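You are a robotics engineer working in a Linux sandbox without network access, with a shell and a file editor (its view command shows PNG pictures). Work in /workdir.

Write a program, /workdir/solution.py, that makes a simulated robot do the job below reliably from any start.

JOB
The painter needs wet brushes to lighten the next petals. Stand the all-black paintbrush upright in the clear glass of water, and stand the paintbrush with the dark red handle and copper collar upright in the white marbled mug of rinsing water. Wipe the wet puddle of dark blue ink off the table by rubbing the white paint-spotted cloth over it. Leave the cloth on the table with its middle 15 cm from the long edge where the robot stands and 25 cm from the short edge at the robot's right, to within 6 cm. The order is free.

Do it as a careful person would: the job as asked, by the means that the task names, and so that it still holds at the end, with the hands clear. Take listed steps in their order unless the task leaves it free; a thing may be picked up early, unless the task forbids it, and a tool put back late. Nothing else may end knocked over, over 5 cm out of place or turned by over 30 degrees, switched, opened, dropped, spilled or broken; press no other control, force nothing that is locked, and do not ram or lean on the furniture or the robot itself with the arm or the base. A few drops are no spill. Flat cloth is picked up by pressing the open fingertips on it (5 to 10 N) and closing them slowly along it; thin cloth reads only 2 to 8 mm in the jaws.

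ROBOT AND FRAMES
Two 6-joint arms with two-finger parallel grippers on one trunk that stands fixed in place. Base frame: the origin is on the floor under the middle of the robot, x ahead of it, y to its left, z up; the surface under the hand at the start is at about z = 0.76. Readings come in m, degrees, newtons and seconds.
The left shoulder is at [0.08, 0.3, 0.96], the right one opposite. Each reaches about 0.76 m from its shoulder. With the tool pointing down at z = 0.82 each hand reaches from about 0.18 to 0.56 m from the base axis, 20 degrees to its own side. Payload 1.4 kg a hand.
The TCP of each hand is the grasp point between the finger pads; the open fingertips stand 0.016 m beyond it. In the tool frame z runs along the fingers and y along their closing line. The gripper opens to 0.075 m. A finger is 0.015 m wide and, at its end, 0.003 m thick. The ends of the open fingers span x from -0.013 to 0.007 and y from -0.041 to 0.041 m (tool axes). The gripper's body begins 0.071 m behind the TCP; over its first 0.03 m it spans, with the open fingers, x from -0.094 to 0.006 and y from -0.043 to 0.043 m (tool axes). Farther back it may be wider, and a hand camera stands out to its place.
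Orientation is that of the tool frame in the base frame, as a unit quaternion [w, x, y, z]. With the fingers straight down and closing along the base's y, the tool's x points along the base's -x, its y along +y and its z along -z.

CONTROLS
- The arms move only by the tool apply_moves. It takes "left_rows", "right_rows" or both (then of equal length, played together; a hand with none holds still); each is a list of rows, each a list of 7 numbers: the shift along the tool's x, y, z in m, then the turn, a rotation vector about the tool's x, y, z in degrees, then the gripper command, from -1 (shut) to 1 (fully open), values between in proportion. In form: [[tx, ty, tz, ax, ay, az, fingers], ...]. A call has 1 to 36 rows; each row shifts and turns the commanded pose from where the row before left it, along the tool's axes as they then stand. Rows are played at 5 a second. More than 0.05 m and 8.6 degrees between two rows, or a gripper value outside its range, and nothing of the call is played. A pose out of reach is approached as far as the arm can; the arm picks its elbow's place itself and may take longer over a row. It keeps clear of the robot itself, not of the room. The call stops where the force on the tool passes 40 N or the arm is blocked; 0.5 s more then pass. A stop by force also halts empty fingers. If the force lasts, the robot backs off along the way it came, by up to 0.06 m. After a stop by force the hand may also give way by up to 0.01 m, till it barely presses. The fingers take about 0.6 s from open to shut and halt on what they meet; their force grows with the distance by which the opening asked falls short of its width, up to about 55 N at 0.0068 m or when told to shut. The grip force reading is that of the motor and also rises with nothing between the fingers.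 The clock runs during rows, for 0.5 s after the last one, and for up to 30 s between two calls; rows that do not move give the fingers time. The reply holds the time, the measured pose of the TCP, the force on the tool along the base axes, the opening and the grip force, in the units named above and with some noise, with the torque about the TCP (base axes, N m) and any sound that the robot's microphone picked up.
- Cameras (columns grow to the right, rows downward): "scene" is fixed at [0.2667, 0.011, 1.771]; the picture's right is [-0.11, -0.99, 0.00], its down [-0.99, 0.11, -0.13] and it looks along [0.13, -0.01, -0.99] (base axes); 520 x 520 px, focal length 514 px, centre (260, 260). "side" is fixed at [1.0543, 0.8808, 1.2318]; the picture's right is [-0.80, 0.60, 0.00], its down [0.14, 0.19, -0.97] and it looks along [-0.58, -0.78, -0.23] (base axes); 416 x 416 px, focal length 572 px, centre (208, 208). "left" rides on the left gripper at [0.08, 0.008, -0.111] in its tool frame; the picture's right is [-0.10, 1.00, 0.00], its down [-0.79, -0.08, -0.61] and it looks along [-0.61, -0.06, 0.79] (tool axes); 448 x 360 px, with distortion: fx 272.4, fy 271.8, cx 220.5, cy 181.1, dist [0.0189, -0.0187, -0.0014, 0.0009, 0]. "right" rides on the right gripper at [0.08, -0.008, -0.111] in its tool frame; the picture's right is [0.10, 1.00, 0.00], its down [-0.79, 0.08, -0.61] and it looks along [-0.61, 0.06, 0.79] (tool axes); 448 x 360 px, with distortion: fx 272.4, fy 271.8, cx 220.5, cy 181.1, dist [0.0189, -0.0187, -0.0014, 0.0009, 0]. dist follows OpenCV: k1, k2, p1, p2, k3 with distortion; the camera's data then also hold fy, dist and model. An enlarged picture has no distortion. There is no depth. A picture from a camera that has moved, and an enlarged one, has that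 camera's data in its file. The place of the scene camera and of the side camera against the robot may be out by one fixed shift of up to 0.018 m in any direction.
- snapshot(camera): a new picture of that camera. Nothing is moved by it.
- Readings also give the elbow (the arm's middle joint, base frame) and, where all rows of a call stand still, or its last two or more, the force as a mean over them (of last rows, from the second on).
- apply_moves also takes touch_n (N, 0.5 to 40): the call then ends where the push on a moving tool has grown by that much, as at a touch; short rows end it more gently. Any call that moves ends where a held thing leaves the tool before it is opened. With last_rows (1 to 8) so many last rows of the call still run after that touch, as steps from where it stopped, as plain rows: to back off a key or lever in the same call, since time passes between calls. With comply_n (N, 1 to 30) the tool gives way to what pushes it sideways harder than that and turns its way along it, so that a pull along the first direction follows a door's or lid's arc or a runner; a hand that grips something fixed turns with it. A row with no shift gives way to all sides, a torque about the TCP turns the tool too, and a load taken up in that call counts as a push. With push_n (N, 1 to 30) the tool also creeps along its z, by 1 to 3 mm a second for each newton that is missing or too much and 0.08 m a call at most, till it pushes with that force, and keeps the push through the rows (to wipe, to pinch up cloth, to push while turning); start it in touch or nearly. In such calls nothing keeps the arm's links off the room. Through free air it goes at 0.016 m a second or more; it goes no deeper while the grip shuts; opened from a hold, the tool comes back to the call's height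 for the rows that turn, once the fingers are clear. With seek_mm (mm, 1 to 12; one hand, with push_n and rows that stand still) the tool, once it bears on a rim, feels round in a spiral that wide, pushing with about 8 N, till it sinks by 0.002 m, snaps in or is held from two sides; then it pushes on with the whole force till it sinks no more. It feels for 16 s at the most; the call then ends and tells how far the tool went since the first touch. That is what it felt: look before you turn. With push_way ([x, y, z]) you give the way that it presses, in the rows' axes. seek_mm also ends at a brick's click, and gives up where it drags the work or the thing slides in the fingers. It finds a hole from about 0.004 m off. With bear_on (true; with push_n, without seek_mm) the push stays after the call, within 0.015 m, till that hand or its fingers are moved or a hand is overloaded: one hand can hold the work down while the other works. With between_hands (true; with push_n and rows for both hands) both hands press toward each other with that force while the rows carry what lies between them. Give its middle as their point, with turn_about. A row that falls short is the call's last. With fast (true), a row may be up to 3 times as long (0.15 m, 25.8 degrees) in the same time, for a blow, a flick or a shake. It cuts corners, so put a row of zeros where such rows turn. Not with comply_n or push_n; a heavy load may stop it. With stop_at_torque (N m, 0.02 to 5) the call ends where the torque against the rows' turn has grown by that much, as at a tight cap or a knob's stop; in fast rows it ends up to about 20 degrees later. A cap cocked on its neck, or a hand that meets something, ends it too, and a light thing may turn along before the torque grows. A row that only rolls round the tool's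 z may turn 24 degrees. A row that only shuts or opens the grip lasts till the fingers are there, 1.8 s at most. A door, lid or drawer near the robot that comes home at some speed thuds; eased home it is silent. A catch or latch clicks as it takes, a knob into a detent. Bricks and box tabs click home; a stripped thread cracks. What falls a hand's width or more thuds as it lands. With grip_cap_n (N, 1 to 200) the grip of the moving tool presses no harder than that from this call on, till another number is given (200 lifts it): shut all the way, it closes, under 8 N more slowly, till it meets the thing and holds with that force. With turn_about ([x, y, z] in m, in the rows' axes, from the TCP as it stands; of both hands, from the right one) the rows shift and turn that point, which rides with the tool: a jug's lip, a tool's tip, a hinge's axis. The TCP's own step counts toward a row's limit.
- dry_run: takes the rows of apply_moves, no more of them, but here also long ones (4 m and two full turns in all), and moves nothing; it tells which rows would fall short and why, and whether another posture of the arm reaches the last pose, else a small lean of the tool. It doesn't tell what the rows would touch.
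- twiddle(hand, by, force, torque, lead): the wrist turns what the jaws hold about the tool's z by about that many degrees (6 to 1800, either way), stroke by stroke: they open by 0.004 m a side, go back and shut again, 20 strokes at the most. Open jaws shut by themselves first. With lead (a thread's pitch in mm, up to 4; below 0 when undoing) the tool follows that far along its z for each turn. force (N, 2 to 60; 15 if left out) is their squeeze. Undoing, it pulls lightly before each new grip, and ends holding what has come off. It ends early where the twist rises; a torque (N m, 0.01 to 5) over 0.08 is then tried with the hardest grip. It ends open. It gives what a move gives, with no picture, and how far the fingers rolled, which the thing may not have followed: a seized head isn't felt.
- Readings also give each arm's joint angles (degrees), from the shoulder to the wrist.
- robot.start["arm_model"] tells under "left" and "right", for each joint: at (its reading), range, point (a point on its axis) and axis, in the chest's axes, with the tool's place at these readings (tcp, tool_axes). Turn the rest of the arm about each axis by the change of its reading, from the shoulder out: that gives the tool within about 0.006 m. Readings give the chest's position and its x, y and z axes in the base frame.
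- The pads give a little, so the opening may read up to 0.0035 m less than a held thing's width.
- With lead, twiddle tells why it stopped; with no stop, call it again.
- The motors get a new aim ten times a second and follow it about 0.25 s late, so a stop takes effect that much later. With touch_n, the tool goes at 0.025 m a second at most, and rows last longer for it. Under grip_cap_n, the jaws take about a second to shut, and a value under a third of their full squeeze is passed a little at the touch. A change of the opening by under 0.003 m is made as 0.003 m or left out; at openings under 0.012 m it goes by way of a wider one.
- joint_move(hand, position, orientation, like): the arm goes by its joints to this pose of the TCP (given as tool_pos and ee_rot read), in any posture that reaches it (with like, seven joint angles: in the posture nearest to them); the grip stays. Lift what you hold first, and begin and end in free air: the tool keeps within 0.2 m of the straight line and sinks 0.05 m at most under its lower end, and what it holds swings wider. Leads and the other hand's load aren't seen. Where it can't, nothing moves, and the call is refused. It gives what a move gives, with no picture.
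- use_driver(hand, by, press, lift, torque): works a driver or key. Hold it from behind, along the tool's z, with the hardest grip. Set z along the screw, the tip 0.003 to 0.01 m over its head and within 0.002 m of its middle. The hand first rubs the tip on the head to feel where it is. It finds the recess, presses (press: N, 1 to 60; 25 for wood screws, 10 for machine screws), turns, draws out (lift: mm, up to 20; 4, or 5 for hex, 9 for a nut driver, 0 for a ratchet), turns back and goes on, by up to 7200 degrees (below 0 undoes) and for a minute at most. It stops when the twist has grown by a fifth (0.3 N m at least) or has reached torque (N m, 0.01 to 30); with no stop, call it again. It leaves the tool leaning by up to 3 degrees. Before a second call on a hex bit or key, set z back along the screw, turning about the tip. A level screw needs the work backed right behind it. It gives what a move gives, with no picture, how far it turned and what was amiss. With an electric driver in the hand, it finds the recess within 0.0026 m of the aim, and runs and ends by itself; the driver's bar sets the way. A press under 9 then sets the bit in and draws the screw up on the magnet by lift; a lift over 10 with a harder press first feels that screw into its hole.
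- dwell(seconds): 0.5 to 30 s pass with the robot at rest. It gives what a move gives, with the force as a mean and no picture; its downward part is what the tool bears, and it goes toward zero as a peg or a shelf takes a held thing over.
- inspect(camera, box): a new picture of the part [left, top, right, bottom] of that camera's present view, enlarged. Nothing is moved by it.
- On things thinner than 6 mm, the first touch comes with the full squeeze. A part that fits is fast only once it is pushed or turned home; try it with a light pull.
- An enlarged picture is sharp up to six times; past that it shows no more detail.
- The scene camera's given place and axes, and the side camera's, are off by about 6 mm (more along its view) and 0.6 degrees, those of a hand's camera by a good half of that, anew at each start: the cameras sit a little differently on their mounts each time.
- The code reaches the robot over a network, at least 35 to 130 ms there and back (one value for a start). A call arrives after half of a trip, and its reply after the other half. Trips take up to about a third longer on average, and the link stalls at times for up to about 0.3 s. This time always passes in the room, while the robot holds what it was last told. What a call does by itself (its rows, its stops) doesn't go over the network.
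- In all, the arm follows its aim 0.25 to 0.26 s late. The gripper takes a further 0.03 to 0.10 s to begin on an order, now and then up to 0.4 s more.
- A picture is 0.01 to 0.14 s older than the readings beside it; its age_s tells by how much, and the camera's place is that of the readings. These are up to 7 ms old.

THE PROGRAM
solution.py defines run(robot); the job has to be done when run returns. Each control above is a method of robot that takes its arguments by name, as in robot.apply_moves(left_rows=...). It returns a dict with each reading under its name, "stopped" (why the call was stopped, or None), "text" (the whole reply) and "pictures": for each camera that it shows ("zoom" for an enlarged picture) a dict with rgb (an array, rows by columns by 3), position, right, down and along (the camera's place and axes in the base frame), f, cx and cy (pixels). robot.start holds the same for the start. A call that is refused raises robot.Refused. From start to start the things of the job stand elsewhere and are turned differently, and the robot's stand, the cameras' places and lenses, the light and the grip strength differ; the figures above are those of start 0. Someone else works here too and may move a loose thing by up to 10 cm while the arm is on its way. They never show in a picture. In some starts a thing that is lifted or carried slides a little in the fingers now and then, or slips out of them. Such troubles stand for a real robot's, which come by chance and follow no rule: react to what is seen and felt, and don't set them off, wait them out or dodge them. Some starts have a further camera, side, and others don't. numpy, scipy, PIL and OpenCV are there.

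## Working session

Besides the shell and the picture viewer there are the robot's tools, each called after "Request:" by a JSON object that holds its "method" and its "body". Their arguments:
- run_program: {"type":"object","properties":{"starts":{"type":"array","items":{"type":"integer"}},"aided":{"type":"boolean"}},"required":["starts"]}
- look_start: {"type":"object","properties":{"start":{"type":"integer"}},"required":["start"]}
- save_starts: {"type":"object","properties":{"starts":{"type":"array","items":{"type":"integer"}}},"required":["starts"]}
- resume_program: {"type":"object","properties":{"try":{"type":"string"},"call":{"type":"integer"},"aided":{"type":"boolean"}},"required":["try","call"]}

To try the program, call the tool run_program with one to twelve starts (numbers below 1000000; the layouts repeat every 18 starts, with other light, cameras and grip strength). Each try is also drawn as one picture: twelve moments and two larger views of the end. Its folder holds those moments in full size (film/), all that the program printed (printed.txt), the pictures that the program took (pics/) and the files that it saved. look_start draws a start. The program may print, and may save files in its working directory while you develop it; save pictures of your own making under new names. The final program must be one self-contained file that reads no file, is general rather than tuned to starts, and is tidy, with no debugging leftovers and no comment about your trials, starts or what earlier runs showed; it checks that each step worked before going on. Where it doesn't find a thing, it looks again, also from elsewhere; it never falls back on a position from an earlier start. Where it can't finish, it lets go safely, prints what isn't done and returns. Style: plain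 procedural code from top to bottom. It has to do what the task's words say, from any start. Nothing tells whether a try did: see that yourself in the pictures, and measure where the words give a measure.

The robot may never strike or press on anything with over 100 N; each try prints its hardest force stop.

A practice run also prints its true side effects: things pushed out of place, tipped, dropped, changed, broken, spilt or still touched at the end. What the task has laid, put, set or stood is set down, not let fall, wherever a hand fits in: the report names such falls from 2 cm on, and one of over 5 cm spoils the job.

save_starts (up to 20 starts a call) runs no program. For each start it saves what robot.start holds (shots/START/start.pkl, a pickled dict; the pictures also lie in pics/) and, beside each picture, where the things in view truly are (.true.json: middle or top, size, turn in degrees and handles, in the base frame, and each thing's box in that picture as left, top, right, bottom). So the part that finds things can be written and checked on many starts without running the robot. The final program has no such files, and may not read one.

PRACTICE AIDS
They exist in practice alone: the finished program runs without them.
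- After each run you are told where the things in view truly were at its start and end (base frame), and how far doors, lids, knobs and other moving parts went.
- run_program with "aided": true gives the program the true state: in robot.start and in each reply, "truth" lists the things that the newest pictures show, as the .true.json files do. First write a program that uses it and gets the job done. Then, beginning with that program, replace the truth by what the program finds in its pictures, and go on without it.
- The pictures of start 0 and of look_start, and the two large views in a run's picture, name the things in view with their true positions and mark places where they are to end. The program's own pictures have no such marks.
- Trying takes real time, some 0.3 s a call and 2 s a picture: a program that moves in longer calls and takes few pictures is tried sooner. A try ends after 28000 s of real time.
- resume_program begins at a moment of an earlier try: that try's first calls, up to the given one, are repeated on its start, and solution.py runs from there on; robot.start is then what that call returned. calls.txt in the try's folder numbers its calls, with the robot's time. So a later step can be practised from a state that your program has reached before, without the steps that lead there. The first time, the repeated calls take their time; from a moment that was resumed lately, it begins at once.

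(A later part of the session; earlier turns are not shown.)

```bash
cd /workdir && ls && wc -l src/* && cat src/a_head.py src/b_see.py
```

```text
build.py
devlib.py
exp1.py
exp2.py
exp3.py
exp4.py
feas.py
geo.py
kin.py
mont.py
pics
runs
shots
solution.py
src
start0
test_plan.py
test_see.py
tmp
tools_montage.py
tools_truth.py
view_rect.py
   90 src/a_head.py
  373 src/b_see.py
  239 src/c_move.py
  438 src/d_job.py
   35 src/z_dev.py
 1175 total
"""Stand two paintbrushes in their cups, wipe up the ink and leave the cloth at its place."""
import itertools

import cv2
import numpy as np
from scipy import ndimage
from scipy.spatial.transform import Rotation

AHEAD, LEFT, UP = np.eye(3)
TABLE = 0.76
LYING = TABLE + 0.004
MAP_STEP = 0.002

# A brush's length includes its bristles; "firm" is the part that bears on a cup's floor.
BRUSHES = {
    "red": {"length": 0.198, "firm": 0.177, "cup": "mug"},
    "black": {"length": 0.206, "firm": 0.200, "cup": "glass"},
}
# "mouth" and "bulk" are radii; "rest" is the lean, in degrees, at which the brush lies against the rim.
CUPS = {
    "mug": {"rim": TABLE + 0.095, "floor": TABLE + 0.007, "mouth": 0.035, "bulk": 0.07, "rest": 33},
    "glass": {"rim": TABLE + 0.092, "floor": TABLE + 0.015, "mouth": 0.039, "bulk": 0.042, "rest": 40},
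}
CLOTH_FROM_FRONT, CLOTH_FROM_RIGHT = 0.15, 0.25

SIDE = {"right": -1, "left": 1}
UPPER_ARM, FOREARM, WRIST, HAND_LENGTH, HAND_OFFSET = 0.264, 0.2522, 0.0738, 0.1665, 0.044
JOINT_ZERO = np.array([0, 0, 13.75, -13.75, 90, 0])
JOINT_MIN = np.array([-148, -88, 16, -88, 2, -118])
JOINT_MAX = np.array([173, 118, 175, 88, 178, 118])
PARKED = np.array([-60, 10, 90, 72, 90, 0])
# Balls (x, y, z, radius in the tool frame) that cover fingers, gripper body, wrist and hand camera.
HAND_BALLS = np.array([
    [-0.003, 0, -0.003, 0.02], [-0.02, 0.02, -0.045, 0.028], [-0.02, -0.02, -0.045, 0.028],
    [-0.02, 0.025, -0.088, 0.033], [-0.02, -0.025, -0.088, 0.033], [-0.07, 0.025, -0.088, 0.033],
    [-0.07, -0.025, -0.088, 0.033], [-0.044, 0, -0.13, 0.04], [-0.05, 0, -0.175, 0.05],
    [0.035, 0, -0.115, 0.02], [0.08, 0, -0.115, 0.025]])
PLATFORM_FRONT, PLATFORM_TOP = 0.16, 0.87
FINGERTIP = np.array([-0.003, 0, 0.0125])
# Ways to take a brush: distance from the handle's end, and how far the fingers tip toward the tool's x.
USUAL_GRASP = (0.05, 12)
GRASPS = [(from_end, pitch) for from_end in (0.05, 0.065, 0.08) for pitch in (24, 12, 0, -12, -28)]
RELEASE_LEAN = 18

# What is known of the robot and the table at present.
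now = {}


class Setback(Exception):
    """A step didn't work; it is to be tried anew after a fresh look."""


def norm(v):
    return np.linalg.norm(v, axis=-1)


def unit(v):
    return v / norm(v)[..., None]


def at_height(point, z):
    return point * [1, 1, 0] + z * UP


def turn(axis, degrees):
    vector = np.radians(degrees)[..., None] * axis
    return Rotation.from_rotvec(vector.reshape(-1, 3)).as_matrix().reshape(vector.shape + (3,))


def heading(degrees):
    a = np.radians(degrees)
    return np.stack([np.cos(a), np.sin(a), 0 * a], -1)


def bearing(v):
    return np.degrees(np.arctan2(v[..., 1], v[..., 0]))


def ramp(value, zero, one):
    return np.clip((value - zero) / (one - zero), 0, 1)


def peak(score):
    return np.unravel_index(np.argmax(score), score.shape)


def combinations(*choices):
    return np.array(list(itertools.product(*choices)), float).T


# ---------------------------------------------------------------- pictures

def project(pic, points):
    d = np.asarray(points) - pic["position"]
    depth = np.maximum(d @ pic["along"], 1e-3)
    x, y = d @ pic["right"] / depth, d @ pic["down"] / depth
    if "dist" in pic:
        k1, k2, p1, p2, k3 = pic["dist"]
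        r2 = np.minimum(x * x + y * y, 1.6)
        gain = 1 + r2 * (k1 + r2 * (k2 + r2 * k3))
        x, y = (x * gain + 2 * p1 * x * y + p2 * (r2 + 2 * x * x),
                y * gain + 2 * p2 * x * y + p1 * (r2 + 2 * y * y))
    return np.stack([pic["cx"] + pic["f"] * x - 0.5, pic["cy"] + pic.get("fy", pic["f"]) * y - 0.5], -1)


def sample(pic, points, image=None):
    """What the picture shows at a two-dimensional array of points; zero outside it."""
    image = pic["rgb"] if image is None else image
    uv = np.clip(project(pic, points), -5, 5000).astype(np.float32)
    inside = (uv >= 0).all(-1) & (uv[..., 0] <= image.shape[1] - 1) & (uv[..., 1] <= image.shape[0] - 1)
    values = cv2.remap(image.astype(np.float32), uv[..., 0], uv[..., 1], cv2.INTER_LINEAR)
    values[~inside] = 0
    return values


def plane_grid(centre, half, step, way=AHEAD):
    """Level grid of points round a centre; its first index runs along the given way."""
    along, across = (np.arange(-round(h / step), round(h / step) + 1) * step for h in np.broadcast_to(half, 2))
    return centre + along[:, None, None] * way + across[None, :, None] * np.cross(UP, way)


def work_grid(z, step):
    return plane_grid(np.array([0.48, -0.06, z]), (0.40, 0.52), step)


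def disc(radius):
    size = 2 * max(1, round(radius)) + 1
    return cv2.getStructuringElement(cv2.MORPH_ELLIPSE, (size, size))


def ring_mean(image, inner, outer):
    n = int(outer) + 2
    r = np.hypot(*np.mgrid[-n:n + 1, -n:n + 1])
    kernel = np.clip(np.minimum(r - inner, outer - r) + 0.5, 0, 1).astype(np.float32)
    return cv2.filter2D(image.astype(np.float32), -1, kernel / kernel.sum(), borderType=cv2.BORDER_REPLICATE)


def whitened(view):
    """The view with the table's typical colour scaled to one."""
    grey = view.mean(-1)
    pale = view[grey >= max(0.62 * np.percentile(grey, 92), 1)]
    return view / np.median(pale, axis=0) if len(pale) else view


def thin_darkness(view, radius):
    """How much darker than their pale surroundings the things narrower than twice the radius are."""
    low = view.min(-1)
    round_it = cv2.morphologyEx(cv2.GaussianBlur(low, (0, 0), 0.6), cv2.MORPH_CLOSE, disc(radius))
    return np.clip(1 - low / np.maximum(round_it, 1e-3), 0, 1) * (round_it > 0.45)


def find_cup(pic, name, near=None, within=0.035):
    """Middle of the cup's rim, or None: the mug is known by its dark water, the glass by its rim."""
    cup = CUPS[name]
    z = cup["rim"] - (0.015 if name == "mug" else 0)
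    step = 0.002 if near is None else 0.001
    grid = work_grid(z, step) if near is None else plane_grid(at_height(near, z), within + 0.055, step)
    view = whitened(sample(pic, grid))
    seen = ndimage.binary_erosion(view.max(-1) > 0, iterations=2)

    def ring(image, inner, outer):
        radii = inner * cup["mouth"] / step, outer * cup["mouth"] / step
        return ring_mean(image * seen, *radii) / np.maximum(ring_mean(seen, *radii), 0.1)

    blueness = view[..., 1:].min(-1) - view[..., 0]
    if name == "mug":
        dark = ramp(view.max(-1), 0.52, 0.40)
        score = 0.6 * ring(dark, -1, 0.8) + 0.4 * ring(dark, 0.8, 0.95) - 0.7 * ring(dark, 1.05, 1.35)
        score -= ring(ramp(blueness, 0.04, 0.08), -1, 1.35)
    else:
        line = ramp(thin_darkness(view, 0.004 / step), 0.06, 0.22)
        score = ring(line, 0.98, 1.02) - 0.5 * ring(line, 1.15, 1.3) - 0.5 * ring(line, -1, 0.6)
        water = ramp(blueness, 0.02, 0.06) * (view[..., 1] > 0.45)
        score *= 0.4 + 0.6 * ramp(ring(water, -1, 0.8), 0.05, 0.35)
    score[ring_mean(seen, -1, 1.35 * cup["mouth"] / step) < (0.9 if near is None else 0.6)] = 0
    if near is not None:
        score[norm(grid - at_height(near, z)) > within] = 0
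    best = peak(score)
    DEBUG(name, score[best])
    return at_height(grid[best], cup["rim"]) if score[best] > {"mug": 0.55, "glass": 0.35}[name] else None


def still_there(before, after, rim):
    """Whether the outlines round a cup's rim are the same in two pictures, as far as both show them."""
    grid = plane_grid(rim, 0.05, 0.001)
    views = [sample(pic, grid).mean(-1) for pic in (before, after)]
    seen = ndimage.binary_erosion((views[0] > 0) & (views[1] > 0), iterations=6)
    a, b = ((cv2.GaussianBlur(view, (0, 0), 1.5) - cv2.GaussianBlur(view, (0, 0), 3))[seen] for view in views)
    DEBUG("still", seen.mean(), a @ a, a @ b / max(a @ a, 1))
    return a @ a < 3000 or a @ b > 0.4 * (a @ a)


def dark_lines(pic, count):
    """The most brush-like straight dark lines on the table, as (middle, direction)."""
    step = 0.002
    grid = work_grid(LYING, step)
    dark = ramp(thin_darkness(whitened(sample(pic, grid)), 0.008 / step), 0.2, 0.5).astype(np.float32)
    angles = np.arange(0, 180, 1.5)
    scores = []
    n = round(0.09 / step)
    i, j = np.mgrid[-n:n + 1, -n:n + 1] * step
    for c, s, _ in heading(angles):
        side = np.abs(j * c - i * s)
        span = np.abs(i * c + j * s) <= 0.09
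        core = span * np.clip(1.2 - side / step, 0, 1)
        flank = span * (side > 0.008) * (side < 0.016)
        scores.append(cv2.filter2D(dark, -1, (core / core.sum() - flank / flank.sum()).astype(np.float32)))
    best, which = np.max(scores, 0), np.argmax(scores, 0)
    lines = []
    while len(lines) < count and best.max() > 0.4:
        k = peak(best)
        way, offset = heading(angles[which[k]]), grid - grid[k]
        lines.append((grid[k], way))
        best[(np.abs(offset @ way) < 0.14) & (np.abs(offset @ np.cross(UP, way)) < 0.014)] = 0
    return lines


def fit_line(pic, middle, way, span, shift, swing):
    """The dark line that best fits within a sideways shift and a swing of the given one."""
    step = 0.001
    grid = plane_grid(middle, (span, shift + span * np.tan(np.radians(swing)) + 0.02), step, way)
    dark = ramp(thin_darkness(whitened(sample(pic, grid)), 0.008 / step), 0.2, 0.6)
    dark = cv2.GaussianBlur(dark.astype(np.float32), (0, 0), 2.0)
    rows = np.arange(dark.shape[0])
    shifts = np.arange(-shift, shift, step / 2)
    slopes = np.tan(np.radians(np.arange(-swing, swing + 0.1, 0.5)))
    columns = dark.shape[1] // 2 + shifts[:, None, None] / step + slopes[:, None] * (rows - len(rows) // 2)
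    score = ndimage.map_coordinates(dark, [np.broadcast_to(rows, columns.shape), columns], order=1).mean(-1)
    a, b = peak(score)
    across = np.cross(UP, way)
    return middle + shifts[a] * across, unit(way + slopes[b] * across), float(score[a, b])


def measure_line(pic, middle, way):
    """Ends of the dark streak through a point, and its looks for each millimetre from end to end."""
    step = 0.001
    grid = plane_grid(middle, (0.22, 0.03), step, way)
    view = whitened(sample(pic, grid))
    mid, axis = len(grid) // 2, grid.shape[1] // 2
    sides = view[:, axis - 13:axis - 4].min(-1), view[:, axis + 5:axis + 14].min(-1)
    palest = np.sort([side.max(1) for side in sides], 0)
    flank = palest[1].clip(1e-3)
    dark = np.clip(1 - view[:, axis - 7:axis + 8].min(-1) / flank[:, None], 0, 1)
    present = (dark[:, 5:-5].max(1) > 0.38) & (palest[0] > 0.55 * flank) & (flank > 0.5)
    parts, count = ndimage.label(ndimage.binary_closing(present, np.ones(9)))
    if count == 0:
        return None
    weight = np.exp(-np.abs(np.arange(len(parts)) - mid) * step / 0.04)
    run = np.flatnonzero(parts == 1 + np.argmax(ndimage.sum(weight, parts, np.arange(1, count + 1))))
    core = view[run, axis - 2:axis + 3].mean(1)
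    return {"back": grid[run[0], axis], "front": grid[run[-1], axis],
            "width": (dark[run] > 0.5).sum(1) * step, "darkness": dark[run].max(1),
            "free": palest[0, run] > 0.72 * flank[run],
            "redness": (core[:, 0] - core[:, 1:].mean(1)) / flank[run].clip(0.5)}


def read_brush(pic, middle, way):
    """Which brush lies along this line: (name, handle's end, direction to the bristles), or None."""
    middle, way, _ = fit_line(pic, middle, way, 0.08, 0.006, 3)
    line = measure_line(pic, middle, way)
    if line is None or not 0.16 < norm(line["front"] - line["back"]) < 0.225:
        return None
    redness, width = line["redness"], line["width"]
    copper = redness[18:55].mean(), redness[-55:-18].mean()
    ends = width[:18].mean(), width[-18:].mean()
    DEBUG("line", middle, norm(line["front"] - line["back"]), line["free"].mean(), np.median(line["darkness"]), copper, np.median(width), ends, np.median(redness))
    if line["free"].mean() < 0.6 or np.median(line["darkness"]) < 0.6:
        return None
    if max(copper) - min(copper) > 0.045:
        name, forward = "red", copper[1] > copper[0]
    elif 0.0055 < np.median(width) < 0.0105 and min(ends) < 0.75 * max(ends):
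        name, forward = "black", ends[1] < ends[0]
    else:
        return None
    way = way if forward else -way
    return name, (line["front"] + line["back"] - BRUSHES[name]["length"] * way) / 2, way


def find_handle(pic, end, way, within):
    """The handle's end and direction in a hand camera's picture, if they are about as expected."""
    middle, way, fit = fit_line(pic, end + 0.055 * way, way, 0.04, within, 9)
    line = measure_line(pic, middle, way)
    DEBUG("handle", fit, line and (line["back"] - end, bearing(way), np.median(line["redness"]), np.median(line["width"])))
    if fit < 0.45 or line is None or abs((line["back"] - end) @ way) > within + 0.005:
        return None
    return line["back"], way


def streaks(pic, near):
    """Two images: of the thin dark things at the distance of a point, and of all dark things."""
    view = whitened(pic["rgb"].astype(np.float32))
    scale = pic["f"] / norm(near - pic["position"])
    thin = ramp(thin_darkness(view, 0.007 * scale), 0.15, 0.45)
    return cv2.GaussianBlur(thin, (0, 0), 0.0008 * scale), ramp(view.min(-1), 0.55, 0.42)


def along_view(pic, points, plane_point, normal=UP):
    """Where the camera's rays through the points meet a plane."""
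    rays = points - pic["position"]
    return pic["position"] + rays * ((plane_point - pic["position"]) @ normal / (rays @ normal))[..., None]


def find_held_brush(pic, grip, tip):
    """Where a brush that should run from grip to tip is seen to be gripped and to end, or None."""
    toward = unit(pic["position"] - tip)
    start = along_view(pic, grip, tip, toward)
    way, length = unit(tip - start), norm(tip - start)
    shifts, swings = combinations(np.arange(-0.026, 0.027, 0.002), np.arange(-42, 43, 1.5))
    starts = start + shifts[:, None] * np.cross(toward, way)
    steps = np.arange(0, length + 0.06, 0.001)
    lines = starts[:, None] + steps[:, None] * (turn(toward, swings) @ way)[:, None]
    thin, dark = (sample(pic, lines, image) for image in streaks(pic, tip))
    either = np.maximum(thin, dark)
    shaft = ndimage.uniform_filter1d(thin, 31, axis=1, origin=15, mode="constant")
    beyond = ndimage.uniform_filter1d(either, 11, axis=1, origin=-5)
    joined = np.cumsum(either, 1) / np.arange(1, len(steps) + 1)
    score = (shaft + joined) / 2 - beyond - 4 * norm(lines - tip)
    score[:, -12:] = 0
    best = peak(score)
    DEBUG("held", score[best], shaft[best], joined[best], beyond[best], length, shifts[best[0]], swings[best[0]], steps[best[1]] - length)
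    if score[best] < 0.35:
        return None
    seen_tip = lines[best]
    seen_grip = seen_tip - length * unit(seen_tip - starts[best[0]])
    return along_view(pic, seen_grip, grip), along_view(pic, seen_tip, tip)


def find_standing_brush(pic, name, rim):
    """Points along the part of the brush that sticks out of its cup, or None."""
    cup = CUPS[BRUSHES[name]["cup"]]
    places, skews, leans = combinations(range(0, 360, 3), range(-24, 25, 6), cup["rest"] + np.array([-14, -7, 0, 5]))
    lean = np.radians(leans)[:, None]
    axes = heading(places + skews) * np.sin(lean) + UP * np.cos(lean)
    out = BRUSHES[name]["firm"] - (cup["rim"] - cup["floor"]) / np.cos(lean)
    feet = rim + (cup["mouth"] - 0.004) * heading(places)
    lines = feet[:, None] + np.linspace(0.1, 0.9, 40)[:, None] * (out * axes)[:, None]
    thin, dark = (sample(pic, lines, image) for image in streaks(pic, rim))
    telling = np.maximum(thin, 1 - dark)
    flat = along_view(pic, lines, rim)
    telling *= np.abs(norm(flat - rim) - cup["mouth"] - 0.001) > 0.004
    seen = norm(flat[:, -1] - flat[:, 0]) * (thin * telling).mean(1)
    score = (thin * telling).sum(1) / telling.sum(1).clip(1) * ramp(seen, 0.005, 0.03)
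    best = score.argmax()
    DEBUG("standing", name, score[best], seen[best], places[best], skews[best], leans[best])
    return feet[best] + np.linspace(0.25, 1, 4)[:, None] * out[best] * axes[best] if score[best] > 0.65 else None


def bare_table(pic):
    """Mask, on the work grid, of what looks like bare table."""
    view = whitened(sample(pic, work_grid(TABLE, MAP_STEP)))
    return (view.min(-1) > 0.55) & (thin_darkness(view, 0.008 / MAP_STEP) < 0.2)


def inkiness(view, step):
    """Mask of what is dark blue against the pale table round it."""
    grey = cv2.GaussianBlur(view.mean(-1), (0, 0), 0.001 / step)
    table = cv2.morphologyEx(grey, cv2.MORPH_CLOSE, np.ones((round(0.09 / step),) * 2, np.uint8))
    shade = cv2.GaussianBlur(view, (0, 0), 0.0008 / step) / np.maximum(table, 0.3)[..., None]
    red, green, blue = shade[..., 0], shade[..., 1], shade[..., 2]
    return (red < 0.68) & (red > 0.15) & (blue > 1.17 * red) & (blue > 1.12 * green) & (blue < 0.85) & (red < 1.07 * green)


def find_puddle(pic):
    """Points of the largest patch of ink, or None."""
    step = 0.002
    grid = work_grid(TABLE, step)
    view = whitened(sample(pic, grid))
    ink = cv2.morphologyEx(inkiness(view, step).astype(np.uint8), cv2.MORPH_CLOSE, disc(2))
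    parts, count = ndimage.label(cv2.morphologyEx(ink, cv2.MORPH_OPEN, disc(0.008 / step)))
    best, most = None, 0.0008 / step ** 2
    for k in range(1, count + 1):
        part = (parts == k).astype(np.uint8)
        border = (cv2.dilate(part, disc(5)) - cv2.dilate(part, disc(3))) > 0
        size = part.sum() * (view[border].min(-1) > 0.65).mean() ** 2
        if size > most and np.median(view[part > 0][:, 2]) > 0.36:
            best, most = grid[part > 0], size
    return best


def ink_left(pic, puddle):
    """Points where the puddle was that still look like ink."""
    step = 0.001
    middle = puddle.mean(0)
    grid = plane_grid(middle, 0.10, step)
    ink = inkiness(whitened(sample(pic, grid)), step).astype(np.uint8)
    reach = norm(puddle - middle).max() + 0.015
    return grid[(cv2.morphologyEx(ink, cv2.MORPH_OPEN, np.ones((2, 2), np.uint8)) > 0)
                & (norm(grid - middle) < reach)]


def cloth_outline(pic, inside):
    """Middle of the closed outline round a point along which the picture darkens outward, and how clearly."""
    angles, radii = np.arange(0, 360, 5.0), np.arange(0.025, 0.15, 0.001)
    light = sample(pic, inside + heading(angles)[:, None] * radii[:, None]).max(-1)
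    light = ndimage.gaussian_filter1d(light, 1.0, axis=1)
    drop = np.clip((light[:, :-6] - light[:, 6:]) / max(np.median(light[:, :20]), 1), 0, 0.12)
    jumps = np.abs(np.subtract.outer(*[np.arange(drop.shape[1])] * 2))
    total, steps = drop[0], []
    for k in range(1, 3 * len(angles)):
        options = total - 0.0012 * jumps ** 2
        steps.append(options.argmax(1))
        total = options.max(1) + drop[k % len(angles)]
    path = [total.argmax()]
    for step in steps[::-1]:
        path.append(step[path[-1]])
    lap = np.array(path[::-1][len(angles):2 * len(angles)])
    radius = radii[lap + 3]
    middle = inside + 2 / 3 * np.average(heading(angles) * radius[:, None], axis=0, weights=radius ** 2)
    DEBUG("outline", inside, middle, np.sqrt((radius ** 2).mean()), drop[np.arange(len(lap)), lap].mean())
    return middle, drop[np.arange(len(lap)), lap].mean()


def find_cloth(pic):
    """Middle of the cloth, known by small paint spots on white and then traced by its outline; or None."""
    step = 0.002
    grid = work_grid(TABLE + 0.005, step)
    view = whitened(sample(pic, grid))
    soft = cv2.GaussianBlur(view, (0, 0), 0.8)
    ground = cv2.medianBlur((soft * 128).clip(0, 255).astype(np.uint8), 17) / 128
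    tint = soft / np.maximum(ground, 0.1)
    spotted = (np.ptp(tint, axis=-1) > 0.06) & (ground.min(-1) > 0.7) & (soft.max(-1) > 0.6)
    spotted &= cv2.dilate((view.max(-1) < 0.5).astype(np.uint8), disc(0.008 / step)) == 0
    parts, count = ndimage.label(spotted)
    area = ndimage.sum(spotted, parts, np.arange(count + 1))[parts]
    votes = (spotted & (area >= 2) & (area < 0.0005 / step ** 2)) / np.maximum(area, 1) ** 0.7
    radius = 0.06 / step
    score = ring_mean(votes, -1, radius) * np.pi * radius ** 2
    score *= ramp(ring_mean(votes * (tint[..., 1] > tint[..., 2] + 0.04), -1, radius) * np.pi * radius ** 2, -0.3, 0.5)
    score *= ramp(ring_mean(np.ptp(soft, axis=-1) > 0.22, -1, radius), 0.06, 0.02)
    score *= ramp(ring_mean(view.max(-1) < 0.5, -1, radius), 0.12, 0.03)
    best = peak(score)
    DEBUG("cloth spots", grid[best], score[best], score[norm(grid - grid[best]) > 0.16].max())
    if score[best] < 3:
        return None
    middle = np.average(grid, axis=(0, 1), weights=np.dstack([votes * (norm(grid - grid[best]) < 0.07)] * 3))
    for _ in range(2):
        middle, clearness = cloth_outline(pic, middle)
    return at_height(middle, TABLE) if clearness > 0.04 else None


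def find_edge(pic, inside, outward):
    """The table's edge beyond a point on it, as (point on the edge, outward normal), or None."""
    step = 0.002
    grid = plane_grid(at_height(inside, TABLE) + 0.22 * outward, (0.26, 0.55), step, outward)
    view = sample(pic, grid)
    seen = view.max(-1) > 0
    grey = cv2.GaussianBlur(whitened(view).mean(-1), (0, 0), 0.7)
    bright = ndimage.minimum_filter1d(grey, 9, axis=0)
    dim = ndimage.maximum_filter1d(grey, 9, axis=0)
    before, after = np.roll(bright, 6, 0), np.roll(dim, -6, 0)
    edge = (before > 0.66) & (after < 0.82 * before) & np.roll(seen, -12, 0) & (ndimage.uniform_filter1d(grey, 25, 0) < 1.0)
    edge[:12] = edge[-12:] = False
    columns = np.arange(edge.shape[1])
    rows = np.arange(edge.shape[0])
    slopes = np.tan(np.radians(np.arange(-10, 10.1, 0.25)))
    lines = rows[:, None, None] + slopes[:, None] * (columns - len(columns) // 2)
    length = ndimage.map_coordinates(edge.astype(np.float32), [lines, np.broadcast_to(columns, lines.shape)], order=1).sum(-1)
    a, b = peak(ndimage.gaussian_filter1d(length, 1.0, axis=0))
    if length[a, b] * step < 0.2:
        return None
    return grid[a, len(columns) // 2], unit(outward - slopes[b] * np.cross(UP, outward))
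```

```bash
cd /workdir && cat src/c_move.py
```

```text
# ---------------------------------------------------------------- the arms' geometry

def shoulder(hand):
    return np.array([0.06, 0.3 * SIDE[hand], 0.96])


def joints_for(hand, P, R):
    """Joint angles for tool poses; a pose out of reach gets an elbow angle beyond its limit."""
    x, z = R[..., 0], R[..., 2]
    wrist = P - HAND_LENGTH * z - HAND_OFFSET * x - shoulder(hand)
    swing = bearing(wrist)
    out, aside = heading(swing), heading(swing + 90)
    dip = np.arctan2(-z[..., 2], (z * out).sum(-1))
    a = norm(wrist[..., :2]) - 0.02 - WRIST * np.cos(dip)
    b = wrist[..., 2] + WRIST * np.sin(dip)
    stretch = (a * a + b * b - UPPER_ARM ** 2 - FOREARM ** 2) / (2 * UPPER_ARM * FOREARM)
    bend = np.arccos(np.clip(stretch, -1, 1)) - 2 * np.maximum(stretch - 1, 0)
    rise = np.arctan2(b, a) + np.arctan2(FOREARM * np.sin(bend), UPPER_ARM + FOREARM * np.cos(bend))
    under = -out * np.sin(dip)[..., None] - UP * np.cos(dip)[..., None]
    roll = np.arctan2((x * np.cross(z, under)).sum(-1), (x * under).sum(-1))
    yaw = np.arcsin(np.clip((z * aside).sum(-1), -1, 1))
    angles = np.stack([-SIDE[hand] * np.radians(swing), np.pi / 2 - rise, bend, dip + rise - bend,
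                       SIDE[hand] * yaw, -SIDE[hand] * roll], -1)
    return np.degrees(angles) + JOINT_ZERO


def pose_at(hand, joints):
    """Tool position, tool axes, elbow and forearm's end for joint angles."""
    swing, tilt, bend, flex, yaw, roll = np.moveaxis(np.radians(joints - JOINT_ZERO), -1, 0)[..., None]
    out = heading(-SIDE[hand] * np.degrees(swing[..., 0]))
    elbow = shoulder(hand) + 0.02 * out + UPPER_ARM * (out * np.sin(tilt) + UP * np.cos(tilt))
    cuff = elbow + FOREARM * (out * np.sin(tilt + bend) + UP * np.cos(tilt + bend))
    dip = flex + tilt + bend - np.pi / 2
    ahead, under = out * np.cos(dip) - UP * np.sin(dip), -out * np.sin(dip) - UP * np.cos(dip)
    z = ahead * np.cos(yaw) + SIDE[hand] * np.cross(UP, out) * np.sin(yaw)
    x = under * np.cos(roll) - SIDE[hand] * np.cross(z, under) * np.sin(roll)
    P = cuff + WRIST * ahead + HAND_LENGTH * z + HAND_OFFSET * x
    return P, np.stack([x, np.cross(z, x), z], -1), elbow, cuff


def arm_balls(hand, joints, hold=None):
    """Centres and radii of balls that cover the arm, and the brush that it holds."""
    P, R, elbow, cuff = pose_at(hand, joints)
    balls = HAND_BALLS
    if hold:
        along = np.linspace(0, BRUSHES[hold["name"]]["length"], 7)[:, None]
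        balls = np.vstack([balls, np.hstack([hold["end"] + along * hold["way"], np.full((7, 1), 0.008)])])
    forearm = elbow[..., None, :] + np.linspace(0, 1, 6)[:, None] * (cuff - elbow)[..., None, :]
    centres = np.concatenate([P[..., None, :] + balls[:, :3] @ np.swapaxes(R, -1, -2), forearm], -2)
    return centres, np.append(balls[:, 3], np.full(6, 0.045))


def strain(hand, joints, hold=None, at_table=False):
    """A cost for coming near joint limits, the table, the robot's platform, cups and standing brushes."""
    centres, radii = arm_balls(hand, joints, hold)
    x, z = centres[..., 0], centres[..., 2]
    gaps = [np.hypot(np.maximum(x - PLATFORM_FRONT, 0), np.maximum(z - PLATFORM_TOP, 0))]
    if not at_table:
        gaps.append(z - TABLE - 0.005)
    for name, middle in now["cups"].items():
        beside = norm(centres[..., :2] - middle[:2]) - CUPS[name]["bulk"]
        above = z - middle[2]
        gaps.append(np.maximum(np.maximum(beside, above), 0.0) + 0.4 * np.maximum(np.minimum(beside, above), 0))
    for points in now["standing"].values():
        gaps += [norm(centres - point) - 0.015 for point in points]
    crowding = sum(np.maximum(0.04 - (gap - radii).min(-1), 0) ** 3 for gap in gaps) / 0.0125 ** 3
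    slack = np.minimum(joints - JOINT_MIN, JOINT_MAX - joints)
    return crowding + (np.maximum(8 - slack, 0) ** 2).sum(-1) / 4


def room_at(points):
    """Distance of places on the table from whatever stands or lies there."""
    room = cv2.distanceTransform(np.pad(now["bare"], 1).astype(np.uint8), cv2.DIST_L2, 5) * MAP_STEP
    cells = (points - work_grid(TABLE, MAP_STEP)[0, 0]) / MAP_STEP + 1
    return ndimage.map_coordinates(room, [cells[..., 0], cells[..., 1]], order=1)


def hidden(hand, joints, points):
    """Whether the arm stands between these points and the scene camera."""
    centres, radii = arm_balls(hand, joints)
    rays = unit(now["eye"] - points)
    offsets = centres[..., None, :, :] - points[..., None, :]
    return (norm(np.cross(offsets, rays[..., None, :])) < radii).any(-1)


def tool_down(x_bearing, pitch=0.0):
    """Tool axes with the fingers down, the tool's x at a bearing and the fingers tipped toward it."""
    return turn(UP, x_bearing) @ turn(LEFT, -np.asarray(pitch)) @ np.diag([1.0, -1.0, -1.0])


# ---------------------------------------------------------------- moving and looking

def tool(hand):
    w, x, y, z = now["reply"][hand + "_ee_rot"]
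    return np.array(now["reply"][hand + "_tool_pos"]), Rotation.from_quat([x, y, z, w]).as_matrix()


def posture(hand):
    return np.delete(now["reply"][hand + "_joint angles"], 2)


def opening(hand):
    return now["reply"][hand + "_grip_width"]


def play(hand, rows, **options):
    for first in range(0, len(rows), 36):
        part = [[float(value) for value in row] for row in rows[first:first + 36]]
        now["grip"][hand] = part[-1][6]
        now["reply"] = now["robot"].apply_moves(**{hand + "_rows": part}, **options)
        if now["reply"]["stopped"]:
            raise Setback(f"the {hand} arm stopped: {now['reply']['stopped']}")


def stay(hand, rows, grip=None, **options):
    """Rows that stand still; the grip may be one value or one for each row."""
    grips = np.broadcast_to(now["grip"][hand] if grip is None else grip, rows)
    play(hand, [[0, 0, 0, 0, 0, 0, value] for value in grips], **options)


def follow(hand, poses, step=0.03, grip=None, **options):
    """Straight moves from the measured pose through the given ones."""
    P, R = tool(hand)
    grip = now["grip"][hand] if grip is None else grip
    rows = []
    for next_P, next_R in poses:
        spin = Rotation.from_matrix(R.T @ next_R).as_rotvec(degrees=True)
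        count = int(max(norm(next_P - P) / step, norm(spin) / 8)) + 1
        for _ in range(count):
            rows.append([*(R.T @ (next_P - P) / count), *(spin / count), grip])
            R = R @ Rotation.from_rotvec(spin / count, degrees=True).as_matrix()
        P = next_P
    play(hand, rows, **options)


def reach(hand, P, R, within=0.008, **options):
    """A straight move, repeated as long as the soft joints leave the tool too far off."""
    for _ in range(3):
        follow(hand, [(P, R)], **options)
        if norm(tool(hand)[0] - P) < within:
            break
    if norm(tool(hand)[0] - P) > 0.03:
        raise Setback(f"the {hand} hand didn't get to its place")


def travel(hand, goal, grip=None):
    """Go to a posture by the joints, by way of the detour that keeps best clear of everything."""
    start = posture(hand)
    chance = np.random.default_rng(0)
    detours = chance.normal(size=(500, 6)) * [25, 25, 25, 35, 15, 25] * np.linspace(0, 1, 500)[:, None]
    vias = (start + goal) / 2 + detours
    share = np.linspace(0, 1, 12)[:, None, None]
    paths = np.concatenate([start + share * (vias - start), vias + share[1:] * (goal - vias)])
    P, R = pose_at(hand, paths)[:2]
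    lengths = norm(np.diff(P, axis=0)).sum(0)
    centres, radii = arm_balls(hand, paths, now["hold"].get(hand))
    lowness = ramp((centres[..., 2] - radii).min(-1), TABLE + 0.115, TABLE + 0.07)
    cost = (strain(hand, paths, now["hold"].get(hand)) + 3 * lowness).mean(0) + lengths + norm(detours) / 100
    best = cost.argmin()
    follow(hand, zip(P[1:, best], R[1:, best]), step=0.04, grip=grip)
    if norm(tool(hand)[0] - P[-1, best]) > 0.012:
        reach(hand, P[-1, best], R[-1, best], 0.012)


def rise(hand):
    """Straight up, as far as is needed to clear a cup and the joints allow."""
    P, R = tool(hand)
    for z in np.arange(min(P[2] + 0.13, TABLE + 0.3), P[2] + 0.02, -0.02):
        joints = joints_for(hand, at_height(P, z), R)
        if np.minimum(joints - JOINT_MIN, JOINT_MAX - joints)[:5].min() > 6:
            reach(hand, at_height(P, z), R, 0.025)
            break


def park(hand):
    if np.abs(posture(hand) - PARKED).max() > 8:
        travel(hand, PARKED, grip=1)


def look(camera, around=None, half=0.0):
    """A new picture, enlarged round a point if one is given; the scene camera's place is corrected."""
    if around is None:
        pic = now["robot"].snapshot(camera=camera)["pictures"][camera]
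    else:
        whole = now["whole"][camera]
        height, width = whole["rgb"].shape[:2]
        size = min(half * whole["f"] / norm(around - whole["position"]), height / 2 - 1)
        u, v = np.clip(project(whole, around), size, [width - size, height - size])
        box = [int(u - size), int(v - size), int(u + size), int(v + size)]
        pic = now["robot"].inspect(camera=camera, box=box)["pictures"]["zoom"]
    pic = dict(pic, camera=camera)
    if camera == "scene":
        pic["position"] = pic["position"] + now["scene_shift"]
    if around is None:
        now["whole"][camera] = pic
    return pic


def without_arm(pic, hand):
    """The picture with the arm blacked out, which the finders take as unseen."""
    rgb = np.maximum(pic["rgb"], 1)
    for centre, radius in zip(*arm_balls(hand, posture(hand))):
        size = (radius + 0.008) * pic["f"] / norm(centre - pic["position"])
        cv2.circle(rgb, [int(value) for value in project(pic, centre)], int(size), (0, 0, 0), -1)
    return dict(pic, rgb=rgb)


def look_down_at(spot, height):
    """A picture of a spot on the table from the camera of the hand that gets there more easily."""
    yaws, backs = combinations(range(0, 360, 20), (0, 0.05, 0.1))
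    R = tool_down(yaws)
    P = at_height(spot, TABLE + height) + (backs + 0.3 * height - 0.03)[:, None] * R[..., 0]
    options = []
    for hand in SIDE:
        joints = joints_for(hand, P, R)
        cost = strain(hand, joints) + 40 * backs + np.abs(joints[:, 5]) / 100 + 3 * (hand == "left")
        options.append((cost.min(), hand, joints[cost.argmin()]))
    cost, hand, joints = min(options, key=lambda option: option[0])
    if cost > 40:
        return None
    park("left" if hand == "right" else "right")
    travel(hand, joints, grip=1)
    return look(hand)


def search(finder, *details):
    """What a finder makes of the scene picture, else of a new one, else of the hand cameras' views."""
    found = finder(now["whole"]["scene"], *details)
    if found is None:
        found = finder(look("scene", np.array([0.45, -0.1, TABLE]), 0.4), *details)
    for y in (-0.4, -0.1, 0.2):
        pic = look_down_at(np.array([0.42, y, TABLE]), 0.22) if found is None else None
        if pic:
            found = finder(pic, *details)
    for hand in SIDE:
        park(hand)
    return found
```

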